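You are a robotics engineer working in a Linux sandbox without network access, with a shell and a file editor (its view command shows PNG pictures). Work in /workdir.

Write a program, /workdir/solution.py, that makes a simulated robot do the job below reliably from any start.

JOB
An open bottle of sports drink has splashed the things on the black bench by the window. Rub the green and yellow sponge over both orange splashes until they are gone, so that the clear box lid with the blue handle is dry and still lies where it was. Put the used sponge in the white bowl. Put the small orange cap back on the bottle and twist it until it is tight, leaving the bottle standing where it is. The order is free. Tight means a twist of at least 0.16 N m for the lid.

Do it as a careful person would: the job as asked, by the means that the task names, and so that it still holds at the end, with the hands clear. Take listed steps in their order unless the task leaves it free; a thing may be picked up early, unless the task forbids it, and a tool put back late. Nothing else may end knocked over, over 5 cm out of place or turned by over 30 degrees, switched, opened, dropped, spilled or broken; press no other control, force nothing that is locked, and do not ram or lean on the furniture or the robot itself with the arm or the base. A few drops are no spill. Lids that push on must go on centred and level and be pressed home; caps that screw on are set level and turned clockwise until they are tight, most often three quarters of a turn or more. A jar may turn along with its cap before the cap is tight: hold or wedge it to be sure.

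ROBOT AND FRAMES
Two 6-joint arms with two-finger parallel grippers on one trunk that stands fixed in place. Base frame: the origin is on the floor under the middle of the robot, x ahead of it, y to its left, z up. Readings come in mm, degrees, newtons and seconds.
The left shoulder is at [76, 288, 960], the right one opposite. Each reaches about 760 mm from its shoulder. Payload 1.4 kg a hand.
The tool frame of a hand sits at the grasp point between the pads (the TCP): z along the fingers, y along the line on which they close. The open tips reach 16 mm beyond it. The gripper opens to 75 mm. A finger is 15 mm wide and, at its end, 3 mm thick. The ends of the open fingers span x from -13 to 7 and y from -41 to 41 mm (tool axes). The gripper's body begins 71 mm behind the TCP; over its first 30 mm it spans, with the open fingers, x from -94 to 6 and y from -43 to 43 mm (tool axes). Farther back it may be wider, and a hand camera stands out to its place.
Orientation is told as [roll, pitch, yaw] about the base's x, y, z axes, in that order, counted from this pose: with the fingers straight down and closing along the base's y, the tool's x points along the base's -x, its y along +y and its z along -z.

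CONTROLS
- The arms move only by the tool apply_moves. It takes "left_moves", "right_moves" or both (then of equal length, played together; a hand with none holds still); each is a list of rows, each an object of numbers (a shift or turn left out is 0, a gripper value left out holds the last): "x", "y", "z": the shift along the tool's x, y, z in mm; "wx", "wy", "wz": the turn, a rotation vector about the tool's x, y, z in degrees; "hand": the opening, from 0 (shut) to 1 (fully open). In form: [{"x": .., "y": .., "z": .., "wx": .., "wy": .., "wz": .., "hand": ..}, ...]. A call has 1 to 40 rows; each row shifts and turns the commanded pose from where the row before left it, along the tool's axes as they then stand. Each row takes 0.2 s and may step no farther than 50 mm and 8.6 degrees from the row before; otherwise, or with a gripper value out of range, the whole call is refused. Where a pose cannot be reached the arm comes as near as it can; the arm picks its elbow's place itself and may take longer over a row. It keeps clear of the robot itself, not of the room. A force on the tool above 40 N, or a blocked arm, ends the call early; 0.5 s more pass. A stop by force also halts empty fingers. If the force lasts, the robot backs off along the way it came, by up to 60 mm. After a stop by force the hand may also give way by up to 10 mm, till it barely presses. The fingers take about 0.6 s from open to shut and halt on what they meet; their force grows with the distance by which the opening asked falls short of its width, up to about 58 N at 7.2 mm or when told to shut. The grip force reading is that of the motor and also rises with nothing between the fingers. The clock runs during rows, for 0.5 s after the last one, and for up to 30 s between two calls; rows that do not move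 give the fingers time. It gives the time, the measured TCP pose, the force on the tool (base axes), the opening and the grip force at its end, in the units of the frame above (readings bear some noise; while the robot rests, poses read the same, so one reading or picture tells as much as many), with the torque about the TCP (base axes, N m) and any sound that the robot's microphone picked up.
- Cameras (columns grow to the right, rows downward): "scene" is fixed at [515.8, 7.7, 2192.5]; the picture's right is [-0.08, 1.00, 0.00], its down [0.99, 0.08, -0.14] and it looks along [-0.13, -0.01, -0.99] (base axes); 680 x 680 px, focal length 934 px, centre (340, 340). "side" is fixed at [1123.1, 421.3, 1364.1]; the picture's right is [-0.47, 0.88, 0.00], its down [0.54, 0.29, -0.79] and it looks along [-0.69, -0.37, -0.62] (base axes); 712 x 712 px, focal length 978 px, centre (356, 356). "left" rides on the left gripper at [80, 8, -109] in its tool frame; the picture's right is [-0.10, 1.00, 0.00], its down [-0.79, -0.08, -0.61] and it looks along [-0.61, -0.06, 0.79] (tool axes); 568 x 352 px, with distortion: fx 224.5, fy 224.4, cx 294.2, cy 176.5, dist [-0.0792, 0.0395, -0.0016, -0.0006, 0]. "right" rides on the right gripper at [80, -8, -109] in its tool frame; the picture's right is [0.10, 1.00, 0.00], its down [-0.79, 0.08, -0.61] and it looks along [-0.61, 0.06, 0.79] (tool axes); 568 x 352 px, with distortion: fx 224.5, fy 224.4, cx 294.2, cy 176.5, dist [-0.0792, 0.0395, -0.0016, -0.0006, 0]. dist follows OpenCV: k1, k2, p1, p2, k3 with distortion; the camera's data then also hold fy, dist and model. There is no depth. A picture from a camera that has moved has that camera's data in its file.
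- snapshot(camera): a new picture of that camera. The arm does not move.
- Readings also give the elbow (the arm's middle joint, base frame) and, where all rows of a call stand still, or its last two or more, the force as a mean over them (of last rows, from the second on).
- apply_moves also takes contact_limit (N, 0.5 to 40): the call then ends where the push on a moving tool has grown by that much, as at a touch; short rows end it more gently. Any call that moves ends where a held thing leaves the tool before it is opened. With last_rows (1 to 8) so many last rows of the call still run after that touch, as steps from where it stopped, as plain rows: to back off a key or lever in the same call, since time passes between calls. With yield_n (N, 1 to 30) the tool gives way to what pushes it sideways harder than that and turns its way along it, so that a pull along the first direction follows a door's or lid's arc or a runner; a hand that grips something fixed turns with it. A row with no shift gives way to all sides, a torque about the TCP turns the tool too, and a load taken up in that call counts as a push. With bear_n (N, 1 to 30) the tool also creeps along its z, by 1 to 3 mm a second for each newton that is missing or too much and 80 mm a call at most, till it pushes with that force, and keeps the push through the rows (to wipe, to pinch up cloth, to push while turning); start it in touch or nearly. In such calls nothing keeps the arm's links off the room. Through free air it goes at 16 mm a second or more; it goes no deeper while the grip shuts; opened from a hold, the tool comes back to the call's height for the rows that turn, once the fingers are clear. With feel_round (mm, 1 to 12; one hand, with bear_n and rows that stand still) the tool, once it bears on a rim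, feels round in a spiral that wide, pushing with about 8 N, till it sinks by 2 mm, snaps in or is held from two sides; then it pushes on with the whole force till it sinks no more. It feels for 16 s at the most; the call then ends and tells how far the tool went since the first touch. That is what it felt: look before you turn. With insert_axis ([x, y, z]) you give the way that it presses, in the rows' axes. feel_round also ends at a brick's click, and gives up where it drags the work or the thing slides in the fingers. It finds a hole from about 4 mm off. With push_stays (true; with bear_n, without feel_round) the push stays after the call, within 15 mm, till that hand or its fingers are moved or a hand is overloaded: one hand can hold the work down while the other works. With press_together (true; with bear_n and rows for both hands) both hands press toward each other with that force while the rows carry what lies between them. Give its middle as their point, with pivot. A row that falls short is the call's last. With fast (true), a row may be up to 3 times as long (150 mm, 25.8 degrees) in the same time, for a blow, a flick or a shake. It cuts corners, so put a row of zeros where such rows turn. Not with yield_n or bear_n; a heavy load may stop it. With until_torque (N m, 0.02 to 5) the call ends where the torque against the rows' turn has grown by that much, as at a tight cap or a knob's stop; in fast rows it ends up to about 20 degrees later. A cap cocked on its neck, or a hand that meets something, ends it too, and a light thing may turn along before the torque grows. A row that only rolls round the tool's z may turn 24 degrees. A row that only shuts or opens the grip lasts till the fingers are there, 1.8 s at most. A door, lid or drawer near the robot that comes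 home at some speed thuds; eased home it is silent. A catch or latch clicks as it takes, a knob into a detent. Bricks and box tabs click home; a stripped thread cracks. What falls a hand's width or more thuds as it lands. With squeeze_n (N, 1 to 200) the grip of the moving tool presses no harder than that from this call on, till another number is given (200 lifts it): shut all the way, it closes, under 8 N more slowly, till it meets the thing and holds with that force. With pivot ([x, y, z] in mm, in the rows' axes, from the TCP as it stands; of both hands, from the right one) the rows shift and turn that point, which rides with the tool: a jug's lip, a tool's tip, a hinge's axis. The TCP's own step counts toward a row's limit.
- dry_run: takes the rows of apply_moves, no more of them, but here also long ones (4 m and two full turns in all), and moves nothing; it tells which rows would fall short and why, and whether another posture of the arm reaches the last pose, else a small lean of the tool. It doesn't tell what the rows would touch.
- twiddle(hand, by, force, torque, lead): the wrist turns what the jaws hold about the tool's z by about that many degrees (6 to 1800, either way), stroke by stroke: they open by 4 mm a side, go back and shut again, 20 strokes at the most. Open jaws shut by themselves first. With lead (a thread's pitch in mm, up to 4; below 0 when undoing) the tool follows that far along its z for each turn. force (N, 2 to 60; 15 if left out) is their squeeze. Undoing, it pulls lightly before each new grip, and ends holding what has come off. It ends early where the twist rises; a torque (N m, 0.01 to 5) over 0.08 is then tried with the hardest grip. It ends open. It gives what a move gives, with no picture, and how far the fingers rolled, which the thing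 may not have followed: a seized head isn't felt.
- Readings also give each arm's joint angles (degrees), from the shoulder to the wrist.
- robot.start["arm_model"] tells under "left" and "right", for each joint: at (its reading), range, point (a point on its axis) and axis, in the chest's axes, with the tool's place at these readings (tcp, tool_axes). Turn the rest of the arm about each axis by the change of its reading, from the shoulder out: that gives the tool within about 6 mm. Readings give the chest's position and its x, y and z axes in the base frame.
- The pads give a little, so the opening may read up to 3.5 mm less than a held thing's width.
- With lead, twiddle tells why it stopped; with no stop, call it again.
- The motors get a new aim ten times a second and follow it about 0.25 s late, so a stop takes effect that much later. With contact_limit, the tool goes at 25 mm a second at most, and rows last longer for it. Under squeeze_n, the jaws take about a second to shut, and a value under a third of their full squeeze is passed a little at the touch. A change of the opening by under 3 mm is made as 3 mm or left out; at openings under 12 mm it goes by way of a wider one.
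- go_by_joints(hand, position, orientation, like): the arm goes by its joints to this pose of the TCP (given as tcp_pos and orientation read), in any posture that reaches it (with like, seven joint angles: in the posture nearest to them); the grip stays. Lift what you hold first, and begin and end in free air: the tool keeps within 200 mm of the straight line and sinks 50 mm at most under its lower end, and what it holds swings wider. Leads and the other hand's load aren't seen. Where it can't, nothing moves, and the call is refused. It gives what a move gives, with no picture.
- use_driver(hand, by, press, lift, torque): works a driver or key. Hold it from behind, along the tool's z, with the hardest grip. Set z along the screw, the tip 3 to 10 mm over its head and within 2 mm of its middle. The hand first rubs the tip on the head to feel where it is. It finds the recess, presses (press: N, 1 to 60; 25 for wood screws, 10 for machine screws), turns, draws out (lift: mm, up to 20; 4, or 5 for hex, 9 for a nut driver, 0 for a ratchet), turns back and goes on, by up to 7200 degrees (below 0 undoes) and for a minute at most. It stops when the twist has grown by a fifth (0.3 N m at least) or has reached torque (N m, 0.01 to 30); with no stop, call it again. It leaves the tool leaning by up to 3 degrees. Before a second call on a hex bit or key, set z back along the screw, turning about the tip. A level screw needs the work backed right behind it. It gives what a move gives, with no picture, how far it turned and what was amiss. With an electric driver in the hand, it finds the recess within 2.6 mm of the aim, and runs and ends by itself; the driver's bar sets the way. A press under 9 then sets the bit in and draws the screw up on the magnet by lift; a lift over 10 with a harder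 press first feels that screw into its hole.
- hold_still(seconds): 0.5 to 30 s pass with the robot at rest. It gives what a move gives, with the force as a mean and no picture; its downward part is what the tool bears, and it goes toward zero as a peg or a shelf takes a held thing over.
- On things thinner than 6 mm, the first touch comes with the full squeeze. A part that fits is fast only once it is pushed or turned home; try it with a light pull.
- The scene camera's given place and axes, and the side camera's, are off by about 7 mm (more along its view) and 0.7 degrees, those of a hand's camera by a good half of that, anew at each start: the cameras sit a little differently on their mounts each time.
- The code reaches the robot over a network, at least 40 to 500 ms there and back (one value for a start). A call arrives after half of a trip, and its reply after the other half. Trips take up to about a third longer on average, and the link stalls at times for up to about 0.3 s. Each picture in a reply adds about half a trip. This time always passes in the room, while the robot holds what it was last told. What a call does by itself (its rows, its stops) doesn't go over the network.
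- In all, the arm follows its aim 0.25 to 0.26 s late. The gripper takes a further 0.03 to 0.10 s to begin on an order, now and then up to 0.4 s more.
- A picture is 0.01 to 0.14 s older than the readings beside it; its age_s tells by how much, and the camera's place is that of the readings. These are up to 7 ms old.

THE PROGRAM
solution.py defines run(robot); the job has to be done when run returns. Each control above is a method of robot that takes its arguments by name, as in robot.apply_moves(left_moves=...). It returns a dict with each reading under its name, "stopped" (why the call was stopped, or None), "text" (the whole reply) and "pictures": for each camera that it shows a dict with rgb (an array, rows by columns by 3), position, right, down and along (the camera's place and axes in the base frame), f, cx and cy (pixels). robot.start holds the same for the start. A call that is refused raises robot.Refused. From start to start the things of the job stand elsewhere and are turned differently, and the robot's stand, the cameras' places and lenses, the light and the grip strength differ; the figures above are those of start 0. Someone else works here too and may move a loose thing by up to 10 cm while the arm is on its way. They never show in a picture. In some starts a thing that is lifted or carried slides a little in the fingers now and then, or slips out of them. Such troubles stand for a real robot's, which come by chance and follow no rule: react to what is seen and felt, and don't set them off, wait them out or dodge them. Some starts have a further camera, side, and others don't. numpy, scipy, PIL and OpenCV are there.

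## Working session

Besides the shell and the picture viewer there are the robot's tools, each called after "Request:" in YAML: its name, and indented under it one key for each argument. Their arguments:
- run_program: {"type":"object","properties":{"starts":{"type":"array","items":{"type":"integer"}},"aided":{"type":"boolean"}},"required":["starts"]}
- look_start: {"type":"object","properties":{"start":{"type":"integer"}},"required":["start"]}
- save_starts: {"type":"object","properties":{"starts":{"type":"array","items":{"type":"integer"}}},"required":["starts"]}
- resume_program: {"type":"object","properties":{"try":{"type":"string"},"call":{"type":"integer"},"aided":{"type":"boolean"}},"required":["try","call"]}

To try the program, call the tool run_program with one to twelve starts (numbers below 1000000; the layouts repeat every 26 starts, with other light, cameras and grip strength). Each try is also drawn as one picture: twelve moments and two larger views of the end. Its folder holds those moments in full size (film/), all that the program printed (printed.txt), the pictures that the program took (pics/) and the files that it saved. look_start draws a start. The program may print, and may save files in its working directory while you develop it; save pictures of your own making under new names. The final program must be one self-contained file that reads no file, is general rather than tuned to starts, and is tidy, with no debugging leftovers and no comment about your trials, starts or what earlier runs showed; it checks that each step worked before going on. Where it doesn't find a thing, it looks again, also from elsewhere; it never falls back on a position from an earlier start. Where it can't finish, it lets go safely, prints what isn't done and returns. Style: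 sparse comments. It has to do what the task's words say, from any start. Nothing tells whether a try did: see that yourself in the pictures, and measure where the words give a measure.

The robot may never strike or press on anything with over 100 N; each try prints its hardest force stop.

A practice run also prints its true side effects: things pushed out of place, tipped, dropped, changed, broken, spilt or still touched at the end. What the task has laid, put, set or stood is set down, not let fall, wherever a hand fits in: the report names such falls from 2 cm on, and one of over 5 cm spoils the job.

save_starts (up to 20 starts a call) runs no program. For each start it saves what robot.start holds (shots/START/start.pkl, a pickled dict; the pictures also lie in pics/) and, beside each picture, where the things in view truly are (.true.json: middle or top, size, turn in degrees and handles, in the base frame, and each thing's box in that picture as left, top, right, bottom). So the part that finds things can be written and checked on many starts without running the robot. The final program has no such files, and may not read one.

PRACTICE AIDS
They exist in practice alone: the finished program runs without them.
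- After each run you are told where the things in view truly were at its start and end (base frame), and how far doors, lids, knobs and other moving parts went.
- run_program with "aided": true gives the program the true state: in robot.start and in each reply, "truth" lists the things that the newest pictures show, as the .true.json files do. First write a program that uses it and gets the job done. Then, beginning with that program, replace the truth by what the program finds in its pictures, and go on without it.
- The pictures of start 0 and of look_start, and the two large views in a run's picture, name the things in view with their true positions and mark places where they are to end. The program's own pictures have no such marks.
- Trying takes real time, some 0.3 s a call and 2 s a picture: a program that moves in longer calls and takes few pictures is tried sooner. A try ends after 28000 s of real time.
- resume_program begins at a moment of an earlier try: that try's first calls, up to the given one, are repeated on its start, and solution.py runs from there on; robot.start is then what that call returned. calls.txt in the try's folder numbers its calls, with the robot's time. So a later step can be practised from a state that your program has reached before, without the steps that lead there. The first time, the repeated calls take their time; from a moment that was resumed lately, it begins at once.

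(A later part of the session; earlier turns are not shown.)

```bash
cd /workdir; cat src/a_geo.py src/d_arm.py dev/dbg.py
```

```text
import cv2
import numpy as np
from scipy.ndimage import gaussian_filter1d, map_coordinates
from scipy.spatial.transform import Rotation

# Lengths in mm, angles in degrees, forces in N; a pose is a 4x4 matrix in the base frame.
BENCH = 440.0
UP = np.array([0.0, 0.0, 1.0])
FINGERS_DOWN = np.diag([-1.0, 1.0, -1.0])
ARM_ROOT = {"left": np.array([60.0, 300.0, 960.0]), "right": np.array([60.0, -300.0, 960.0])}
UPPER_ARM, FOREARM, WRIST_LINK, SHOULDER_OFFSET = 264.0, 252.2, 73.9, 20.0
WRIST_IN_TOOL = np.array([-44.0, 0.0, -166.4])
FULL_OPENING = 75.0


def unit(v):
    return v / (np.linalg.norm(v, axis=-1, keepdims=True) + 1e-12)


def wrap(angle, period=360.0):
    return (angle + period / 2) % period - period / 2


def rot(vector):
    return Rotation.from_rotvec(np.asarray(vector, float), degrees=True).as_matrix()


def rotvec(matrix):
    return Rotation.from_matrix(matrix).as_rotvec(degrees=True)


def pose(position=(0, 0, 0), matrix=None):
    T = np.eye(4)
    T[:3, 3] = position
    if matrix is not None:
        T[:3, :3] = matrix
    return T


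def inverse(T):
    return pose(-T[:3, :3].T @ T[:3, 3], T[:3, :3].T)


def apply(T, points):
    return np.asarray(points, float) @ T[:3, :3].T + T[:3, 3]


def shifted(T, shift):
    return pose(T[:3, 3] + shift, T[:3, :3])


def nudged(T, twist):
    """T turned about its own origin by twist[:3] and shifted by twist[3:], in base axes."""
    return pose(T[:3, 3] + twist[3:], rot(twist[:3]) @ T[:3, :3])


def twist_between(A, B):
    return np.r_[rotvec(B[:3, :3] @ A[:3, :3].T), B[:3, 3] - A[:3, 3]]


def heading(T):
    return np.degrees(np.arctan2(T[1, 0], T[0, 0]))


def bearing(hand, point):
    x, y = point[:2] - ARM_ROOT[hand][:2]
    return np.degrees(np.arctan2(y, x))


def lean(yaw, tilt):
    """Tool axes with the fingers leaning by tilt from straight down toward the bearing yaw."""
    return rot([0, 0, yaw]) @ rot([0, -tilt, 0]) @ FINGERS_DOWN


class Posture:
    """The arm's joints for a tool pose."""

    def __init__(self, hand, T):
        x, _, z = T[:3, :3].T
        root, wrist = ARM_ROOT[hand], apply(T, WRIST_IN_TOOL)
        out = unit((wrist - root) * [1, 1, 0])
        side = np.array([-out[1], out[0], 0.0])
        link = unit(z - (z @ side) * side)
        shoulder, knuckle = root + SHOULDER_OFFSET * out, wrist - WRIST_LINK * link
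        span = knuckle - shoulder
        self.stretch = np.linalg.norm(span)
        cosine = (self.stretch ** 2 - UPPER_ARM ** 2 - FOREARM ** 2) / (2 * UPPER_ARM * FOREARM)
        bend = np.arccos(np.clip(cosine, -1, 1))
        rise = np.arctan2(span[2], span @ out) + np.arctan2(
            FOREARM * np.sin(bend), UPPER_ARM + FOREARM * np.cos(bend))
        elbow = shoulder + UPPER_ARM * (np.cos(rise) * out + np.sin(rise) * UP)
        swing = np.cross(side, link)
        pitch = np.arctan2(link @ out, link[2]) % (2 * np.pi)
        self.joints = np.degrees([
            np.arctan2(out[1], out[0]), np.pi / 2 - rise, bend, pitch - np.pi / 2 + rise - bend,
            np.arcsin(z @ side), np.arctan2(x @ np.cross(z, swing), x @ swing)]) + [0, 0, 13.7, -13.7, 0, 0]
        self.axes = np.array([UP, side, side, side, -swing, z])
        self.points = np.array([root, shoulder, elbow, knuckle, wrist, wrist])
        self.T, self.tcp = T, T[:3, 3]

    def jacobian(self):
        return np.vstack([self.axes.T, np.radians(np.cross(self.axes, self.tcp - self.points)).T])

    def bent(self, angles):
        """The tool's pose after the joints have turned by these angles."""
        T = self.T
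        for axis, point, angle in list(zip(self.axes, self.points, angles))[::-1]:
            T = pose(point, rot(axis * angle)) @ pose(-point) @ T
        return T

    def torques(self, force, point):
        """What each joint gives, in N m, for the tool to push with this force at this point."""
        return (np.cross(self.axes, point - self.points) @ force) / 1000

    def reachable(self, stretch=508.0, roll=110.0):
        q = np.abs(self.joints)
        return self.stretch < stretch and q[2] < 165 and q[3] < 82 and q[4] < 75 and q[5] < roll


CRUISE = 770.0
JOINT_PLAY = np.array([0.13, 0.7, 0.33, 0.22, 0.22, 0.22])
JOINT_STIFFNESS = np.radians([80.0, 80.0, 80.0, 10.0, 10.0, 10.0])


class Trouble(Exception):
    """A step did not work out."""


def line(A, B, step=30.0, turn=5.0):
    """Poses from A to B, easing out toward the end."""
    twist = twist_between(A, B)
    count = int(np.ceil(max(np.linalg.norm(twist[3:]) / step, np.linalg.norm(twist[:3]) / turn, 1e-3)))
    shares = np.cumsum([1.0] * count + ([0.6, 0.3, 0.1] if count > 1 else [0.3]))
    return [nudged(A, twist * share / shares[-1]) for share in shares]


class Arm:
    """Moves one arm in true poses, allowing for its reading errors and for the friction in its joints."""

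    def __init__(self, robot, hand, survey):
        self.robot, self.hand, self.survey = robot, hand, survey
        self.note(robot.start)
        self.command = self.reading
        self.mount = inverse(self.reading) @ View(hand, robot.start["pictures"][hand]).given
        self.last_view, self.bend = None, np.zeros(6)

    def note(self, reply):
        self.reply = reply
        turn = Rotation.from_euler("xyz", reply[self.hand + "_orientation"], degrees=True).as_matrix()
        self.reading = pose(reply[self.hand + "_tcp_pos"], turn @ FINGERS_DOWN)
        self.opening = reply[self.hand + "_opening"]
        self.force = np.array(reply[self.hand + "_contact_force"])
        self.torque = np.array(reply[self.hand + "_wrist_torque"])

    def true(self, reading):
        T = self.survey.true_pose(self.hand, reading)
        if self.last_view is None:
            return T
        away = np.linalg.norm(twist_between(self.last_view.reading, reading) * [3, 3, 3, 1, 1, 1])
        return nudged(T, self.last_view.slack.value * np.exp(-(away / 120) ** 2))

    @property
    def T(self):
        return self.true(self.reading)

    def as_read(self, T):
        reading = T
        for _ in range(4):
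            reading = nudged(reading, twist_between(self.true(reading), T))
        return reading

    def joints(self, reading):
        return Posture(self.hand, reading).joints

    def reaches(self, T, stretch=500.0, roll=110.0):
        return Posture(self.hand, self.as_read(T)).reachable(stretch, roll)

    def send(self, commands, opening=None, **options):
        rows = []
        for command in commands:
            step = inverse(self.command) @ command
            rows.append(dict(zip(("x", "y", "z", "wx", "wy", "wz"), map(float, np.r_[step[:3, 3], rotvec(step[:3, :3])]))))
            self.command = command
        if opening is not None:
            rows[0]["hand"] = float(np.clip(opening / FULL_OPENING, 0, 1))
        reply = self.robot.apply_moves(**{self.hand + "_moves": rows}, **options)
        self.note(reply)
        stopped = reply["stopped"] or next((key for key in reply if "out of reach" in key), None)
        if stopped:
            self.relax()
            raise Trouble(stopped)

    def relax(self):
        """Command the pose that the arm is in, so that the command is known again."""
        self.command, self.bend = self.reading, np.zeros(6)
        self.note(self.robot.go_by_joints(
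            hand=self.hand, position=self.reply[self.hand + "_tcp_pos"],
            orientation=self.reply[self.hand + "_orientation"], like=self.reply[self.hand + "_joint angles"]))

    def follow(self, readings, play=JOINT_PLAY, push=0.0, point=(0, 0, 0), **options):
        """Lead each joint by its play, so that it arrives in spite of its friction, and by its share of a
        downward push at a point of the tool."""
        at, aim = self.joints(self.reading), self.joints(self.command) - self.bend
        commands, bend = [], self.bend
        for k, reading in enumerate(readings):
            posture, T = Posture(self.hand, reading), self.true(reading)
            moving = abs(posture.joints - at) > 0.04
            aim = np.where(moving, posture.joints + play * np.sign(posture.joints - at), aim)
            at = np.where(moving, posture.joints, at)
            wanted = Posture(self.hand, T).torques(-push * UP, apply(T, point)) / JOINT_STIFFNESS
            self.bend = bend + (wanted - bend) * min(1, (k + 1) / min(4, len(readings)))
            commands.append(posture.bent(aim + self.bend - posture.joints))
        for k in range(0, len(commands), 40):
            self.send(commands[k:k + 40], **options)

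    def move(self, T, step=30.0, **options):
        self.follow(line(self.reading, self.as_read(T), step), **options)

    def travel(self, T, **options):
        """Straight up, across above everything on the bench, and straight down."""
        if self.T[2, 3] < CRUISE - 15:
            self.move(shifted(self.T, [0, 0, CRUISE - self.T[2, 3]]))
        top = shifted(T, [0, 0, max(0.0, CRUISE - T[2, 3])])
        if abs(self.joints(self.reading)[5] - self.joints(top)[5]) > 130:
            halfway = (self.T[:3, 3] + top[:3, 3]) / 2
            self.move(pose(halfway, lean(bearing(self.hand, halfway), 15)))
        self.move(top, **options)
        if T[2, 3] < CRUISE:
            self.move(T)

    def settle(self, T, tolerance=1.2, tries=3):
        """Creep to T, pulling a little harder on the joints that stick."""
        goal, play = self.as_read(T), JOINT_PLAY
        for _ in range(tries):
            off = twist_between(self.reading, goal)
            if np.linalg.norm(off[3:]) < tolerance and np.linalg.norm(off[:3]) < tolerance:
                return True
            before = self.joints(self.reading)
            self.follow(line(self.reading, goal, 3.0, 1.0), play)
            wanted, moved = self.joints(goal) - before, self.joints(self.reading) - before
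            play = np.where((abs(wanted) > 0.06) & (abs(moved) < 0.4 * abs(wanted)), play + 0.1, JOINT_PLAY)
        return False

    def grip(self, opening, **options):
        self.send([self.command], opening, **options)

    def look(self):
        picture = self.robot.snapshot(camera=self.hand)["pictures"][self.hand]
        view = View(self.hand, picture, self.reading, self.opening)
        view.given = self.reading @ self.mount
        self.survey.add_view(view)
        self.last_view = view
        return view


import pickle,glob,time
np.set_printoptions(linewidth=200,suppress=True)
LOG=open('log.txt','w')
RESUME=None
def P(*a): print(*a,file=LOG); LOG.flush()
def records(d):
    f=open(f'/workdir/runs/{d}/rec.pkl','rb'); out=[]
    while True:
        try: out.append(pickle.load(f))
        except EOFError: break
    for n,k,r in out:
        for c,p in r['pictures'].items():
            if 'png' in p: p['rgb']=cv2.imdecode(p['png'],1)
    if 'rgb' not in out[0][2]['pictures']['scene']:
        files=[x for x in sorted(glob.glob(f'/workdir/runs/{d}/pics/*.png')) if '/000_' not in x]
        for c,p in out[0][2]['pictures'].items(): p['rgb']=cv2.imread(f'/workdir/runs/{d}/pics/000_{c}.png')[...,::-1]
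        for n,k,r in out[1:]:
            for c,p in r['pictures'].items(): p['rgb']=cv2.imread(files.pop(0))[...,::-1]
    return out
class Spy:
    def __init__(s,robot):
        s.r=robot; s.Refused=getattr(robot,'Refused',RuntimeError); s.truth={}; s.n=0; s.watch=[]; s.arms=[]
        s.old=records(RESUME[0])[:RESUME[1]+1] if RESUME else []
        s.start=s.old[0][2] if s.old else robot.start
        s.rec=open('rec.pkl','wb'); s.see(s.start); s.keep('start',{},s.start)
    def keep(s,name,k,r):
        r=dict(r); r['pictures']={c:{**{a:b for a,b in p.items() if a!='rgb'},'png':cv2.imencode('.png',np.asarray(p['rgb'],np.uint8))[1]} for c,p in r.get('pictures',{}).items()}
        pickle.dump((name,k,r),s.rec); s.rec.flush()
    def see(s,r):
        for t in r.get('truth') or []: s.truth[t['name']]=t
    def __getattr__(s,name):
        def call(**k):
            s.n+=1
            if s.n<len(s.old):
                while name=='snapshot' and s.old[s.n][0]!=name:
                    s.see(s.old[s.n][2]); s.keep(*s.old[s.n]); s.last=s.old[s.n][2]
                    for a in s.arms: a.note(s.last)
                    s.n+=1
                if name!='snapshot' and s.old[s.n][0]=='snapshot':
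                    s.n-=1; return s.last
                r=s.old[s.n][2]
                if name!='snapshot': s.last=r
            else: r=getattr(s.r,name)(**k)
            s.see(r); s.keep(name,k,r)
            if name=='snapshot': P(f'#{s.n} snap',k['camera'])
            else:
                h=k.get('hand') or ('left' if 'left_moves' in k else 'right')
                opts={a:(np.round(b,2).tolist() if isinstance(b,(list,float)) else b) for a,b in k.items() if not a.endswith('_moves')}
                n=len(k.get(h+'_moves',[]))
                extra=[l for l in r['text'].split('\n') if not l.startswith(('left_','right_','chest','time')) and 'joints allow' not in l]
                tr=[(*t['centre'],t.get('yaw'),t.get('tilt')) for t in [s.truth.get(n) for n in s.watch] if t]
                tr=' '.join('('+','.join('%g'%x for x in t if x is not None)+')' for t in tr)
                f=lambda v:'['+' '.join('%g'%x for x in v)+']'
                if h+'_tcp_pos' in r:
                    P(f'#{s.n}',name if name!='apply_moves' else '',h[0],n,opts or '','t%.0f'%r['time'],f(r[h+'_tcp_pos']),f(r[h+'_orientation']),'F',f(r[h+'_contact_force']),'M',f(r[h+'_wrist_torque']),'op',r[h+'_opening'],r[h+'_grasp_force'],'STOP '+str(r['stopped']) if r['stopped'] else '',tr,extra or '')
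            return r
        return call
    def t(s,name): 
        t=s.truth.get(name); return t and (t.get('centre'),t.get('yaw'))
```

```bash
cd /workdir; cat src/b_vis.py src/c_map.py
```

```text
def circle(radius, z, n=48):
    a = (np.arange(n) + 0.5) * 2 * np.pi / n
    return np.c_[radius * np.cos(a), radius * np.sin(a), np.full(n, float(z))]


def turned(*profile):
    return np.vstack([circle(radius, z) for radius, z in profile])


def slab(length, width, corner, *heights):
    c = turned(*[(corner, z) for z in heights])
    return c + np.sign(c) * [length / 2 - corner, width / 2 - corner, 0]


def finger_end(side, opening):
    corners = np.array([[4.3, 0, 15.8], [4.3, 2.6, 15.8], [-8, 0, 15.8], [-8, 2.6, 15.8],
                        [4.6, 0, 2], [4.6, 6.0, 2], [-12, 0, 2], [-12, 6.0, 2]])
    return (corners + [0, opening / 2, 0]) * [1, side, 1]


def finger_hull(side, opening):
    corners = np.array([[6, 0, -71], [6, 28, -71], [-80, 0, -71], [-80, 28, -71]])
    return np.vstack([finger_end(side, opening), (corners + [0, opening / 2, 0]) * [1, side, 1]])


CAP_HEIGHT, CAP_RADIUS = 13.0, 15.7
RING_HEIGHT, BOTTLE_HEIGHT, BOTTLE_RADIUS = 200.0, 213.0, 32.0
SPONGE_SIZE = np.array([90.0, 60.0, 32.0])
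BOWL_RADIUS, BOWL_HEIGHT = 84.0, 46.0
LID_HEIGHT = 13.0

# For each thing: the convex parts whose outlines show, as (colour, points, samples).
PARTS = {
    "bowl": [("white", turned((BOWL_RADIUS, BOWL_HEIGHT), (76, 30), (66, 15), (46, 0)), 60)],
    "sponge": [("green", slab(90, 60, 6, 26, 32), 48)],
    "cap": [("orange", turned((CAP_RADIUS, 0), (CAP_RADIUS, 11.8), (CAP_RADIUS - 1.2, CAP_HEIGHT)), 40)],
    "bottle": [("orange", turned((16, RING_HEIGHT - 1.5), (16, RING_HEIGHT + 1.5)), 40)],
    "lid": [("blue", slab(55, 110, 1, 15, 21) + [3, 0, 0], 40), ("grey", slab(212, 336, 34, 0, 10), 60)],
}
TURNS = {"sponge": np.arange(0, 180, 10), "lid": np.arange(0, 360, 10)}


def stencil(name, x, y):
    """How the thing looks from above: (height, colour, picture)."""
    r = np.hypot(x, y)
    if name == "bowl":
        return BOWL_HEIGHT, "white", r < BOWL_RADIUS
    if name == "sponge":
        return SPONGE_SIZE[2], "green", (abs(x) < 45) & (abs(y) < 30)
    if name == "cap":
        return CAP_HEIGHT / 2, "orange", r < CAP_RADIUS
    if name == "bottle":
        return RING_HEIGHT, "orange", np.exp(-((r - 14.8) / 2.2) ** 2)
    return 20.0, "blue", (abs(x - 3) < 27.5) & (abs(y) < 55) & ((x > 16) | (abs(y) > 41))


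STENCIL_SIZE = {"bowl": (100, 4.0), "sponge": (66, 3.0), "cap": (27, 1.5), "bottle": (23, 1.0), "lid": (72, 3.0)}


class View:
    """A picture; T is the camera's pose, and for a hand camera `reading` is the tool's as read."""

    def __init__(self, name, picture, reading=None, opening=None):
        self.name, self.reading, self.opening = name, reading, opening
        self.rgb = np.asarray(picture["rgb"], np.float32)
        self.size = np.array(self.rgb.shape[1::-1])
        u, _, vt = np.linalg.svd(np.array([picture["right"], picture["down"], picture["along"]], float).T)
        self.given = self.T = pose(picture["position"], u @ vt)
        self.f = float(picture["f"])
        self.K = np.array([[self.f, 0, picture["cx"] - 0.5], [0, picture.get("fy", self.f), picture["cy"] - 0.5],
                           [0, 0, 1]])
        self.dist = np.array(picture.get("dist", np.zeros(5)), float)
        self.clear = np.ones(self.rgb.shape[:2], np.uint8)
        r, g, b = cv2.GaussianBlur(self.rgb, (0, 0), 0.6).transpose(2, 0, 1)
        self.colour = {"white": np.minimum(np.minimum(r, g), b), "green": np.minimum(g - r, g - b), "blue": b - r,
                       "orange": r - g, "grey": (r + g + b) / 3, "dark": -r}

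    def project(self, points):
        C = apply(inverse(self.T), points)
        depth = np.maximum(C[..., 2], 1e-3)
        x, y = C[..., 0] / depth, C[..., 1] / depth
        r = np.minimum(x * x + y * y, 6.0)
        k1, k2, p1, p2, k3 = self.dist
        gain = 1 + r * (k1 + r * (k2 + r * k3))
        xy = np.stack([x * gain + 2 * p1 * x * y + p2 * (r + 2 * x * x),
                       y * gain + p1 * (r + 2 * y * y) + 2 * p2 * x * y], -1)
        return np.clip(xy * np.diag(self.K)[:2] + self.K[:2, 2], -1e4, 1e4)

    def rays(self, pixels):
        """Directions in the camera's own axes."""
        xy = cv2.undistortPointsIter(np.asarray(pixels, float).reshape(-1, 1, 2), self.K, self.dist, None, None,
                                     (3, 30, 1e-6)).reshape(-1, 2)
        return unit(np.c_[xy, np.ones(len(xy))])

    def sees(self, points):
        uv = self.project(points)
        return map_coordinates(self.clear, [uv[..., 1], uv[..., 0]], order=0) > 0

    def hide(self, points, margin=3):
        """Mark the pixels behind a convex body as blocked."""
        rim = self.outline(points, 60)[0]
        if len(rim):
            blocked = np.zeros_like(self.clear)
            cv2.fillPoly(blocked, [np.round(self.project(rim)).astype(np.int32)], 1)
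            self.clear &= 1 - cv2.dilate(blocked, np.ones((2 * margin + 1,) * 2, np.uint8))

    def sample(self, image, points):
        uv = self.project(points).astype(np.float32)
        return cv2.remap(image, uv[..., 0], uv[..., 1], cv2.INTER_LINEAR)

    def outline(self, points, count):
        """Points spread along the silhouette of a convex body, and its outward normals in the picture."""
        C = apply(inverse(self.T), points)
        points, C = points[C[:, 2] > 10], C[C[:, 2] > 10]
        if len(points) < 4:
            return np.zeros((0, 3)), np.zeros((0, 2))
        xy = (C[:, :2] / C[:, 2:]).astype(np.float32)
        hull = cv2.convexHull(xy, returnPoints=False)[:, 0]
        hull = np.r_[hull, hull[0]]
        length = np.r_[0, np.cumsum(np.linalg.norm(np.diff(xy[hull], axis=0), axis=1))]
        at = (np.arange(count) + 0.5) / count * length[-1]
        k = np.searchsorted(length, at) - 1
        a, b = points[hull[k]], points[hull[k + 1]]
        rim = a + ((at - length[k]) / (length[k + 1] - length[k]))[:, None] * (b - a)
        along = unit(self.project(rim + 0.01 * (b - a)) - self.project(rim))
        return rim, np.c_[along[:, 1], -along[:, 0]]

    def edges(self, colour, rim, normals, reach):
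        """For each rim point the steepest fall of the colour near it, as a plane through the camera."""
        uv, steps = self.project(rim), np.arange(-reach - 2, reach + 2.01, 0.25)
        line = uv[:, None] + steps[None, :, None] * normals[:, None]
        where = [line[..., 1], line[..., 0]]
        visible = map_coordinates(self.clear, where, order=0).all(1)
        profile = map_coordinates(self.colour[colour], where, order=1, mode="nearest")
        fall = -4 * gaussian_filter1d(profile, 3, axis=1, order=1, mode="nearest")
        k, i = np.argmax(fall[:, 8:-8], 1) + 8, np.arange(len(uv))
        a, b, c = fall[i, k - 1], fall[i, k], fall[i, k + 1]
        typical = np.percentile(b[visible], 75) if visible.any() else 0
        found = visible & (b > max(2.0, 0.3 * typical)) & (b >= a) & (b >= c)
        edge = uv + (steps[k] + 0.125 * (a - c) / np.minimum(a - 2 * b + c, -1e-9))[:, None] * normals
        edge[~found] = self.size / 2
        ray = self.rays(edge)
        plane = unit(np.cross(ray, self.rays(edge + normals[:, ::-1] * [-1, 1]) - ray))
        outward = self.rays(edge + normals) - ray
        return plane / ((plane * outward).sum(1, keepdims=True) + 1e-12), found, visible


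class Sight:
    """Edges of one thing in one view: its own points, and the planes in which they were seen."""

    def __init__(self, view, parts, T, reach, keep=None):
        self.view, self.parts, self.keep = view, parts, keep
        points, planes, self.visible, self.total = [np.zeros((0, 3))], [np.zeros((0, 3))], 0, 0
        for colour, body, count in parts:
            rim, normals = view.outline(apply(T, body), count)
            if keep is not None and len(rim):
                wanted = keep(rim)
                rim, normals = rim[wanted], normals[wanted]
            self.total += len(rim)
            if len(rim):
                plane, found, visible = view.edges(colour, rim, normals, reach)
                points.append(apply(inverse(T), rim[found]))
                planes.append(plane[found])
                self.visible += visible.sum()
        self.points, self.planes = np.vstack(points), np.vstack(planes)

    def misfit(self, T):
        """Pixels by which the outline at T lies outside the edges, and their slope for a twist of T."""
        points = apply(T, self.points)
        ray = points - self.view.T[:3, 3]
        slope = self.planes @ self.view.T[:3, :3].T / np.linalg.norm(ray, axis=1, keepdims=True)
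        return (slope * ray).sum(1), np.c_[np.radians(np.cross(points - T[:3, 3], slope)), slope]


def match(view, parts, T, spread, reaches=(6, 4, 2.5, 2, 1.5), keep=None):
    """Fit a thing's pose to its edges; spread is how far each part of the twist may be off."""
    twist, prior = np.zeros(6), np.diag(1 / np.maximum(spread, 1e-3) ** 2)
    for reach in reaches:
        sight = Sight(view, parts, nudged(T, twist), reach, keep)
        for _ in range(4):
            error, slope = sight.misfit(nudged(T, twist))
            weight = 1 / (1 + (error / max(0.5, reach / 3)) ** 2) / 0.7 ** 2
            twist = twist - np.linalg.solve(slope.T * weight @ slope + prior,
                                            slope.T @ (weight * error) + prior @ twist)
    sight.T = nudged(T, twist)
    sight.good = int((abs(sight.misfit(sight.T)[0]) < 0.9).sum())
    sight.quality = sight.good / max(sight.visible, 0.4 * sight.total, 1)
    return sight


def candidates(view, name, zone, count=3):
    """Places where a thing's stencil matches the picture spread out at the thing's height."""
    half, step = STENCIL_SIZE[name]
    height, colour, _ = stencil(name, 0.0, 0.0)
    x0, x1, y0, y1 = zone
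    X, Y = np.meshgrid(np.arange(x0 - half, x1 + half, step), np.arange(y0 - half, y1 + half, step), indexing="ij")
    grid = np.stack([X, Y, np.full_like(X, BENCH + height)], -1)
    tone = view.colour[colour] if colour == "white" else view.colour[colour] / (view.colour["grey"] + 30) * 150
    plan = view.sample(np.maximum(tone, 0) * view.clear, grid)
    offsets = np.arange(-int(half / step), int(half / step) + 1) * step
    x, y = np.meshgrid(offsets, offsets, indexing="ij")
    turns = TURNS.get(name, [0])
    scores = []
    for turn in turns:
        c, s = np.cos(np.radians(turn)), np.sin(np.radians(turn))
        shape = stencil(name, c * x + s * y, c * y - s * x)[2].astype(np.float32)
        shape -= shape.mean()
        contrast = cv2.matchTemplate(plan, shape, cv2.TM_CCORR) / (shape ** 2).sum()
        likeness = np.maximum(cv2.matchTemplate(plan, shape, cv2.TM_CCOEFF_NORMED), 0)
        scores.append(likeness * np.clip(contrast / 25, 0, 1))
    score, best = np.max(scores, 0), np.argmax(scores, 0)
    found = []
    for _ in range(count):
        i, j = np.unravel_index(np.argmax(score), score.shape)
        if score[i, j] > 0.3:
            place = [X[i, j] - offsets[0], Y[i, j] - offsets[0], BENCH]
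            found.append((float(score[i, j]), pose(place, rot([0, 0, turns[best[i, j]]]))))
        cv2.circle(score, (int(j), int(i)), int(half / step), 0, -1)
    return found


class Unknown:
    """Some numbers to be estimated, with the spread that they are expected to have about zero."""

    def __init__(self, spread):
        self.spread = np.array(spread, float)
        self.value = np.zeros(len(self.spread))


class Place(Unknown):
    """Where a thing stands for as long as nobody moves it."""

    def __init__(self, T):
        super().__init__([0.01, 0.01, 30, 100, 100, 0.4])
        self.first = pose([T[0, 3], T[1, 3], BENCH], rot([0, 0, heading(T)]))

    @property
    def T(self):
        return nudged(self.first, self.value)


class Survey:
    """Bundle adjustment of the things' places, the joints' zero errors and the cameras' mounts."""

    def __init__(self):
        self.joints = {hand: Unknown([1.0, 1.5, 2.5, 3.5, 2.0, 3.0, 0.7, 0.7, 0.7]) for hand in ARM_ROOT}
        self.mounts = {hand: Unknown([0.3, 0.3, 0.3, 3.5, 3.0, 4.0]) for hand in ARM_ROOT}
        self.mounts["scene"] = Unknown([0.5, 0.5, 0.5, 5, 5, 10])
        self.places, self.sights, self.views = {}, [], []

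    @staticmethod
    def error_slope(hand, reading):
        """How the tool's true pose follows the joints' zero errors and their sag under the arm's weight."""
        posture = Posture(hand, reading)
        J = posture.jacobian()
        out = np.cross(posture.axes[1], UP)
        overhang = (apply(reading, [-44, 0, -110]) - posture.points[1:4]) @ out
        return np.c_[J, J[:, 1:4] * (overhang - [400, 200, 0]) / 200]

    def true_pose(self, hand, reading):
        return nudged(reading, self.error_slope(hand, reading) @ self.joints[hand].value)

    def add_view(self, view):
        if view.reading is None:
            view.slack = Unknown([0.01] * 6)
        else:
            view.slack = Unknown([0.15, 0.15, 0.15, 0.8, 0.8, 0.8])
            view.slope = self.error_slope(view.name, view.reading)
        self.views.append(view)
        self.aim(view)

    def aim(self, view):
        mount = self.mounts[view.name].value
        view.T = view.given @ pose(mount[3:], rot(mount[:3]))
        if view.reading is not None:
            view.tool = nudged(view.reading, view.slope @ self.joints[view.name].value + view.slack.value)
            view.T = view.tool @ inverse(view.reading) @ view.T

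    def add_sight(self, sight, place):
        """place None stands for the fingers of the view's own hand."""
        sight.place, sight.blur = place, Unknown([0.3])
        self.sights.append(sight)

    def terms(self, sight):
        """A sight's misfit in pixels and its slope for each unknown."""
        view = sight.view
        T = view.tool if sight.place is None else sight.place.T
        error, slope = sight.misfit(T)

        def about(point):
            return np.c_[slope[:, :3] + np.radians(np.cross(T[:3, 3] - point, slope[:, 3:])), slope[:, 3:]]

        camera_axes = np.kron(np.eye(2), view.T[:3, :3])
        slopes = [(self.mounts[view.name], -about(view.T[:3, 3]) @ camera_axes),
                  (sight.blur, np.ones((len(error), 1)))]
        if sight.place is not None:
            slopes.append((sight.place, slope))
            if view.reading is not None:
                by_tool = -about(view.tool[:3, 3])
                slopes += [(view.slack, by_tool), (self.joints[view.name], by_tool @ view.slope)]
        return error + sight.blur.value, slopes

    def solve(self, tolerances=(3, 1.5, 0.7, 0.7)):
        for tolerance in tolerances:
            terms = [self.terms(sight) for sight in self.sights]
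            unknowns = list(dict.fromkeys(unknown for _, slopes in terms for unknown, _ in slopes))
            if not unknowns:
                return
            ends = np.cumsum([len(unknown.value) for unknown in unknowns])
            index = {unknown: np.arange(end - len(unknown.value), end) for unknown, end in zip(unknowns, ends)}
            prior = 1 / np.concatenate([unknown.spread for unknown in unknowns]) ** 2
            normal, pull = np.diag(prior), prior * np.concatenate([unknown.value for unknown in unknowns])
            for error, slopes in terms:
                at = np.concatenate([index[unknown] for unknown, _ in slopes])
                slope = np.hstack([part for _, part in slopes])
                weight = 1 / (1 + (error / tolerance) ** 2) / 0.8 ** 2
                normal[np.ix_(at, at)] += slope.T * weight @ slope
                pull[at] += slope.T @ (weight * error)
            step = np.linalg.solve(normal, pull)
            for unknown in unknowns:
                unknown.value = unknown.value - step[index[unknown]]
            for view in self.views:
                self.aim(view)
```

```bash
cd /workdir; cat src/e_room.py src/f_see.py src/g_cap.py; cat dev/off.py dev/lay.py dev/mm.py
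```

```text
def hand_spheres(hand, opening):
    """Rows of centre and radius that cover the hand, in the tool frame."""
    spheres = []
    for side in (-1, 1):
        y = side * opening / 2
        for share in np.linspace(0, 1, 7):
            z, radius = 13 - 84 * share, 3 + 7 * share
            for x in np.linspace(2 - 6 * share, -6 - 68 * share, 5):
                spheres.append([x, y + side * (radius - 1), z, radius])
    spheres += [[x, y, -88, 18] for x in (-10, -33, -55, -78) for y in (-32, 0, 32)]
    spheres += [[-44, 0, z, 36] for z in (-115, -140, -166)]
    camera = np.array([88, 8 if hand == "left" else -8, -119])
    spheres += [[*camera, 22]] + [[*(camera + ([-20, 0, -100] - camera) * share), 10] for share in (0.25, 0.45, 0.65)]
    return np.array(spheres, float)


def arm_spheres(hand, T, opening):
    spheres = hand_spheres(hand, opening)
    joints = Posture(hand, T).points
    links = np.vstack([np.linspace(joints[2], joints[3], 5), joints[3:5]])
    return np.vstack([apply(T, spheres[:, :3]), links]), np.r_[spheres[:, 3], np.full(len(links), 40.0)]


def box_distance(points, half):
    outside = abs(points) - half
    return np.linalg.norm(np.maximum(outside, 0), axis=1) + np.minimum(outside.max(1), 0)


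def distance_to(name, points):
    """Rough distance from points in a thing's frame to the thing."""
    r, z = np.hypot(points[:, 0], points[:, 1]), points[:, 2]
    if name == "bottle":
        width = np.interp(z, [145, 190], [BOTTLE_RADIUS, 17])
        return box_distance(np.c_[r - width + 32, z], [32, BOTTLE_HEIGHT + 3])
    if name == "bowl":
        return box_distance(np.c_[r, z], [BOWL_RADIUS + 1, BOWL_HEIGHT + 1])
    if name == "sponge":
        return box_distance(points, SPONGE_SIZE * [0.5, 0.5, 1])
    if name == "cap":
        return box_distance(np.c_[r, z], [CAP_RADIUS, CAP_HEIGHT])
    return box_distance(points, [106, 168, 21])


def clearance(hand, T, opening, things):
    """The least gap between the arm at T and the things, given as poses by name."""
    centres, radii = arm_spheres(hand, T, opening)
    raised = (centres - T[:3, 3]) @ T[:3, 2] < -60
    gap = (centres[raised, 2] - radii[raised]).min() - BENCH
    for name, place in things.items():
        gap = min(gap, (distance_to(name, apply(inverse(place), centres)) - radii).min())
    return gap


def cap_grasp(cap, yaw, tilt):
    """The tool pose that has the pads on the cap's sides and the fingertips just clear of the bench."""
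    T = pose(cap[:3, 3], lean(yaw, tilt))
    tip = finger_end(1, 0)[[0, 2]] @ T[:3, :3].T
    height = 3.0 - tip[:, 2].min()
    pad = T[:3, :3] @ [-2.5, 0, 15.8 - 5.0]
    return shifted(T, [-pad[0], -pad[1], height])


BENCH_ZONE = (260, 700, -480, 480)
PERIOD = {"sponge": 180.0, "lid": 360.0}


class Lookout:
    """Finds the things in pictures and keeps the survey up to date."""

    def __init__(self, robot):
        self.robot, self.survey = robot, Survey()
        self.arms = {hand: Arm(robot, hand, self.survey) for hand in ARM_ROOT}
        self.held = {}

    def where(self, name):
        return self.survey.places[name].T

    def things(self, *names):
        return {name: self.where(name) for name in names if name in self.survey.places}

    def picture(self, arm, margin=3, held=True):
        view = arm.look()
        for side in (-1, 1):
            view.hide(apply(view.tool, finger_hull(side, view.opening)), margin)
        if held and arm.hand in self.held:
            name, grip = self.held[arm.hand]
            view.hide(apply(view.tool @ grip, PARTS[name][0][1]), 2)
        return view

    def measure_fingers(self, arm):
        view = arm.look()
        parts = [("dark", finger_end(side, view.opening), 40) for side in (-1, 1)]

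        def tips(rim):
            own = apply(inverse(view.tool), rim)
            return (own[:, 2] > 4) & (own[:, 0] > -6)

        sight = match(view, parts, view.tool, np.array([0, 0, 0, 4, 4, 4]), (8, 6, 4, 2.5, 2, 1.5), tips)
        P('fingers', arm.hand, view.opening, sight.quality, sight.good)
        if sight.quality > 0.6:
            self.survey.add_sight(sight, None)
            self.survey.solve()

    def find(self, view, name, tolerance):
        """The best sight of a thing in the view, and whether it is where it was."""
        place = self.survey.places.get(name)
        if place is not None:
            sight = match(view, PARTS[name], place.T, np.array([1, 1, 3, 3, 3, 3.0]))
            P('    pred', name, round(sight.quality, 2), sight.good, sight.visible, np.round(twist_between(place.T, sight.T), 1))
            if sight.quality > 0.6 and tolerance < 30:
                return sight, True
        best = None
        for score, guess in candidates(view, name, BENCH_ZONE, 2):
            sight = match(view, PARTS[name], guess, np.array([2, 2, 8, 10, 10, 10.0]))
            stayed = place is not None and np.linalg.norm((guess - place.T)[:2, 3]) < tolerance
            merit = score * sight.quality + 0.15 * stayed
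            P('    cand', name, round(score, 2), round(sight.quality, 2), np.round(guess[:2, 3]), stayed)
            if merit > 0.5 and (best is None or merit > best[0]):
                best = merit, sight, stayed
        return best[1:] if best else (None, False)

    def observe(self, view, names):
        practised = len({s.view for s in self.survey.sights if s.view.name == view.name and s.place}) >= 3
        seen = []
        for name in names:
            sight, stayed = self.find(view, name, 15 if practised else 80)
            if sight is None:
                continue
            if not stayed:
                P('  NEW PLACE', name, np.round(sight.T[:3, 3]))
                self.survey.places[name] = Place(sight.T)
            turn = heading(sight.T) - heading(self.where(name))
            if name in PERIOD:
                turn -= wrap(turn, PERIOD[name])
            sight.points = sight.points @ rot([0, 0, turn]).T
            self.survey.add_sight(sight, self.survey.places[name])
            seen.append(name)
        self.survey.solve()
        return seen

    def look(self, arm, *names):
        return self.observe(self.picture(arm), names or PARTS)

    def look_from_above(self):
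        view = View("scene", self.robot.snapshot(camera="scene")["pictures"]["scene"])
        self.survey.add_view(view)
        return self.observe(view, PARTS)

    def approach(self, arm, name, goal, opening=None, heights=(120, 30, 0)):
        """Come down to goal(the thing's pose) in stages, making sure at each that the thing is still there."""
        place = self.survey.places[name]
        for height in heights:
            T = shifted(goal(place.T), height * UP)
            if height == heights[0]:
                arm.travel(T, opening=opening)
            else:
                arm.move(T, step=30.0 if height else 5.0)
            if not self.look(arm, name) or self.survey.places[name] is not place:
                raise Trouble(f"the {name} is not where it was")
        arm.settle(shifted(goal(place.T), heights[-1] * UP), 1.5)


CAP_SQUEEZE, CAP_OPENING = 40.0, 55.0
SEAT_DEPTH, HOOK_TIP = 6.5, 11.0
PRESS, TIGHT = 20.0, 0.25


class Capper:
    """Puts the cap on with the right hand. Offsets are the cap's mouth from the neck's top: outward, left, up."""

    def __init__(self, lookout):
        self.see, self.arm = lookout, lookout.arms["right"]
        self.grip = self.neck = self.turn = None

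    def plan_grasp(self):
        cap, things = self.see.where("cap"), self.see.things("bottle", "bowl", "sponge")
        options = []
        for tilt in range(0, 45, 5):
            for yaw in range(-120, 121, 10):
                T = cap_grasp(cap, yaw, tilt)
                if self.arm.reaches(T):
                    gap = min(clearance("right", shifted(T, h * UP), CAP_OPENING, things) for h in (0, 30, 60, 100, 150, 200))
                    options.append((min(gap, 30) - 0.5 * abs(tilt - 17) - 0.02 * abs(yaw), gap, yaw, tilt))
        if not options or max(options)[1] < 3:
            raise Trouble("no room for the hand at the cap")
        P('grasp', max(options))
        return max(options)[2:]

    def fetch(self):
        yaw, tilt = self.plan_grasp()
        self.see.approach(self.arm, "cap", lambda cap: cap_grasp(cap, yaw, tilt), CAP_OPENING)
        self.arm.grip(0, squeeze_n=CAP_SQUEEZE)
        self.check_hold()
        view = self.see.picture(self.arm, 1)
        cap = match(view, PARTS["cap"], self.see.where("cap"), np.array([0, 0, 0, 3, 3, 0.0])).T
        self.grip = inverse(view.tool) @ pose(cap[:3, 3], rot([0, 0, yaw]))
        self.see.held["right"] = "cap", self.grip
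        self.arm.move(shifted(self.arm.T, 20 * UP), step=8)

    def check_hold(self):
        if not 27 < self.arm.opening < 34:
            raise Trouble("the cap is not in the fingers")

    def aim(self, offset, turn=None, tip=0.0):
        """The tool's pose for an offset, with the cap turned and its outer side tipped down."""
        turn = self.turn if turn is None else turn
        return self.neck @ pose(offset, rot([0, tip, 0]) @ rot([0, 0, turn])) @ inverse(self.grip)

    @property
    def offset(self):
        return (inverse(self.neck) @ self.arm.T @ self.grip)[:3, 3]

    def set_neck(self, bottle):
        top = apply(bottle, BOTTLE_HEIGHT * UP)
        self.neck = pose(top, rot([0, 0, bearing("right", top)]))

    def turn_range(self):
        turns = [turn for turn in range(-120, 121, 5) if self.arm.reaches(self.aim([0, 0, 0], turn), roll=108)]
        if len(turns) < 12:
            raise Trouble("the bottle is out of reach")
        return min(turns), max(turns)

    def sight(self, height=None):
        """Find the held cap and the bottle's ring in one picture; height is the cap's, where a touch tells it."""
        self.check_hold()
        view = self.see.picture(self.arm, 1, held=False)
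        eye, expected = view.T[:3, 3], view.tool @ self.grip
        cap = match(view, PARTS["cap"], expected, np.array([0, 0, 0, 3, 3, 0.0]))
        ray = unit(cap.T[:3, 3] - eye)
        away = (expected[:3, 3] - eye) @ ray if height is None else (self.neck[2, 3] + height - eye[2]) / ray[2]
        view.hide(apply(cap.T, PARTS["cap"][0][1]), 1)
        ring = match(view, PARTS["bottle"], shifted(self.neck, -BOTTLE_HEIGHT * UP), np.array([0, 0, 0, 4, 4, 0.0]))
        P('   sight', round(cap.quality, 2), ring.good, np.round(eye + away * ray - expected[:3, 3], 1), np.round((ring.T - self.neck)[:2, 3], 1))
        if cap.quality < 0.5 or ring.good < 10:
            return False
        self.grip[:3, 3] = apply(inverse(view.tool), eye + away * ray)
        self.neck[:2, 3] = ring.T[:2, 3]
        return True

    def bear(self, outward, push, tip=0.0):
        """Lean on what is under the cap and return the height reached."""
        T = self.aim([outward, 0, self.offset[2] - 1], tip=tip)
        self.arm.follow([self.arm.as_read(T)] * 3, push=push, point=self.grip[:3, 3])
        P('   bear', np.round(self.offset, 1))
        return self.offset[2]

    def find_neck(self, turns):
        for turn in turns:
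            self.turn = turn
            if np.linalg.norm(self.offset[:2]) > 30:
                self.arm.travel(self.aim([0, 0, 35]))
            else:
                self.arm.move(self.aim([0, 0, 35]))
            self.check_hold()
            if not self.see.look(self.arm, "bottle"):
                raise Trouble("the bottle is not where it was")
            self.set_neck(self.see.where("bottle"))

    def touch_rim(self):
        self.arm.move(self.aim([4, 0, 10]), step=6)
        self.sight()
        self.arm.move(self.aim([4, 0, 1]), step=2)
        height = self.offset[2]
        for step in range(6):
            height, before = self.bear(4, 2.5), height
            if step and before - height < 0.5:
                return
        raise Trouble("the cap did not meet the bottle's neck")

    def hook(self):
        """Bring the tipped cap in aslant, so that its low side catches the neck, and lay it level."""
        self.arm.move(self.aim(self.offset * [1, 1, 0] + 9 * UP), step=2)
        start = [9, 0, 9.5]
        self.arm.move(self.aim(start, tip=HOOK_TIP), step=3)
        self.sight()
        for _ in range(4):
            if abs(self.offset[1]) < 0.5:
                break
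            self.arm.move(self.aim(start, tip=HOOK_TIP), step=3)
        P('   start', np.round(self.offset, 1))
        self.arm.follow([self.arm.as_read(self.aim([d, 0, d + 0.5], tip=HOOK_TIP)) for d in np.arange(8, -4.1, -1)])
        P('   hooked', np.round(self.offset, 1))
        for outward, push, share in ((-2, 2.5, 1), (-1.5, 2.5, 0.6), (-1, 3, 0.3), (0, 3, 0), (0, 5, 0)):
            self.bear(outward, push, HOOK_TIP * share)

    def seated(self):
        """Whether the cap has sunk over the neck; either way its place in the hand is measured anew."""
        sunk = self.offset[2] < -4
        return self.sight(-SEAT_DEPTH if sunk else 0.0) and sunk and np.linalg.norm(self.offset[:2]) < 2.5

    def seat(self):
        self.set_neck(self.see.where("bottle"))
        last = min(self.turn_range()[1] - 5, 85)
        self.find_neck([0, last / 2, last])
        self.touch_rim()
        for attempt in range(6):
            done = self.seated()
            P('SEAT', attempt, done, np.round(self.offset, 1))
            if done:
                return
            self.hook()
        raise Trouble("the cap does not go over the neck")
import sys,os
os.chdir('/workdir/dev')
def load(*extra,sub=()):
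    src=''.join(open('/workdir/'+f).read() for f in ('src/a_geo.py','dev/dbg.py','src/b_vis.py','src/c_map.py','src/d_arm.py','src/e_room.py','src/f_see.py')+extra)
    for a,b in sub:
        assert a in src,a
        src=src.replace(a,b)
    g={}; exec(src,g); return g
class Feed:
    """replays snapshots only"""
    def __init__(s,R):
        s.R=R; s.start=R[0][2]; s.i=0; s.truth={}; s.see(s.start); s.last=s.start
    def see(s,r):
        for t in r.get('truth') or []: s.truth[t['name']]=t
    def step(s,L):
        while True:
            s.i+=1; n,k,r=s.R[s.i]; s.see(r)
            if n=='snapshot': s.pic=r; return
            s.last=r
            for a in L.arms.values(): a.note(r)
    def snapshot(s,camera): return s.pic
from off import *
import json,numpy as np
globals().update({k:v for k,v in load().items() if not k.startswith('__')})
def layout(s):
    th={}
    for ss in (s%26,s%26+26):
      if ss<40:
        for c in('scene','left','right','side'):
            try:
              for t in json.load(open(f'/workdir/shots/{ss}/pics/000_{c}.true.json'))['things']: th[t['name']]=t
            except FileNotFoundError: pass
    T={k:np.array(th[n]['centre'][:2]) for k,n in dict(bowl='plastic bowl',sponge='sponge',bottle='orange sports drink bottle',cap='lid',lid='box lid').items() if n in th}
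    if 'cap' not in T: T['cap']=T['lid']+[60,-530] if 'lid' in T else np.array({18:[530,-200],20:[580,-200]}[s%26])
    T['lid']=T['cap']-[60,-530]
    c=np.array(th['sponge']['corners'])[:,:2]; e=[c[1]-c[0],c[2]-c[1]]; e=max(e,key=np.linalg.norm); yaw=wrap(np.degrees(np.arctan2(e[1],e[0])),180)
    return {k:pose([*v,440],rot([0,0,yaw if k=='sponge' else 0])) for k,v in T.items()}
if __name__=='__main__':
  for s in range(26):
    T=layout(s); S=T['sponge']; b=np.degrees(np.arctan2(S[1,3]-300,S[0,3]-60)); out=''
    for hand in('left','right'):
      ok=[]
      for tilt in range(-20,61,5):
        st=[]
        for flip in(0,180):
          for off in (0,15,-15):
            R=lean(heading(S)+flip,tilt); G=pose(apply(S,[off,0,14])-R@[-2,0,16],R); p=Posture(hand,G)
            if p.reachable(520): st.append(p.stretch)
        if st: ok.append((min(st),tilt))
      out+=f' {hand} '+(' tilts %d..%d best %.0f'%(min(t for a,t in ok if a<505),max(t for a,t in ok if a<505),min(ok)[0]) if ok and min(ok)[0]<505 else str(np.round(ok[:0]+sorted(ok)[:1])))
    B=T['bowl']; bb=np.degrees(np.arctan2(B[1,3]-300,B[0,3]-60)); bw=[]
    for tilt in range(0,61,10):
        R=lean(bb,tilt); bw.append(int(Posture('left',pose(B[:3,3]+[0,0,20]-R@[-2,0,16],R)).stretch))
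    Ld=T['lid']; lw=[]
    for tilt in range(0,61,20):
        R=lean(0,tilt); lw.append(int(Posture('left',pose(apply(Ld,[40,-108,22])-R@[-2,0,16],R)).stretch))
    print(s,np.round(S[:2,3]),'yaw %.0f rel %.0f'%(heading(S),wrap(heading(S)-b,180)),out,'bowl',bw,'wipe',lw)
import sys,cv2,numpy as np,glob
# usage: mm.py rundir cols crop(x0,y0,x1,y1 or -) scale names...
d,cols,crop,sc=sys.argv[1],int(sys.argv[2]),sys.argv[3],float(sys.argv[4]); ims=[]
for n in sys.argv[5:]:
    f=sorted(glob.glob(f'/workdir/runs/{d}/pics/{n}*.png'))[0]; im=cv2.imread(f)
    if crop!='-': x0,y0,x1,y1=map(int,crop.split(',')); im=im[y0:y1,x0:x1]
    im=cv2.resize(im,None,fx=sc,fy=sc,interpolation=cv2.INTER_CUBIC if sc>1 else cv2.INTER_AREA)
    if ims: im=cv2.resize(im,ims[0].shape[1::-1])
    cv2.putText(im,n,(3,14),0,.5,(0,255,255),1); ims.append(im)
while len(ims)%cols: ims.append(ims[0]*0)
cv2.imwrite('/workdir/dev/m0.png',np.vstack([np.hstack(ims[i:i+cols]) for i in range(0,len(ims),cols)]))
```

Request:
resume_program:
  try: "017_start0"
  call: 56
  aided: true

```text
start 0: the program ran to its end; ended at 181 s after 61 calls; force stops 0; side effects: sports drink/cap is still touched; picture: runs/018_start0/film.png
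truly, at the start (base frame, mm): sponge middle [398.0, 100.0, 456.0]; plastic bowl middle [446.0, -58.0, 463.0], turned 85.0 degrees; orange sports drink bottle middle [400.0, -244.0, 546.0], turned -19.0 degrees; lid middle [530.0, -200.0, 447.0], turned 90.0 degrees
truly, at the end (base frame, mm): sponge middle [398.0, 100.0, 456.0]; plastic bowl middle [446.0, -58.0, 463.0], turned 85.0 degrees; orange sports drink bottle middle [398.0, -240.0, 546.0], turned -60.0 degrees; lid middle [398.0, -240.0, 650.0], turned -96.0 degrees; bench box carry handle middle [483.0, 330.0, 458.0], turned to -0.0 degrees (shut 0.0, open 92.0); box lid middle [470.0, 330.0, 447.0], turned 90.0 degrees
truly, parts that move: bench box carry handle turns from 0 (shut) to 92 (open) degrees: -0 at the start, -0 to -0 on the way, -0 at the end
```

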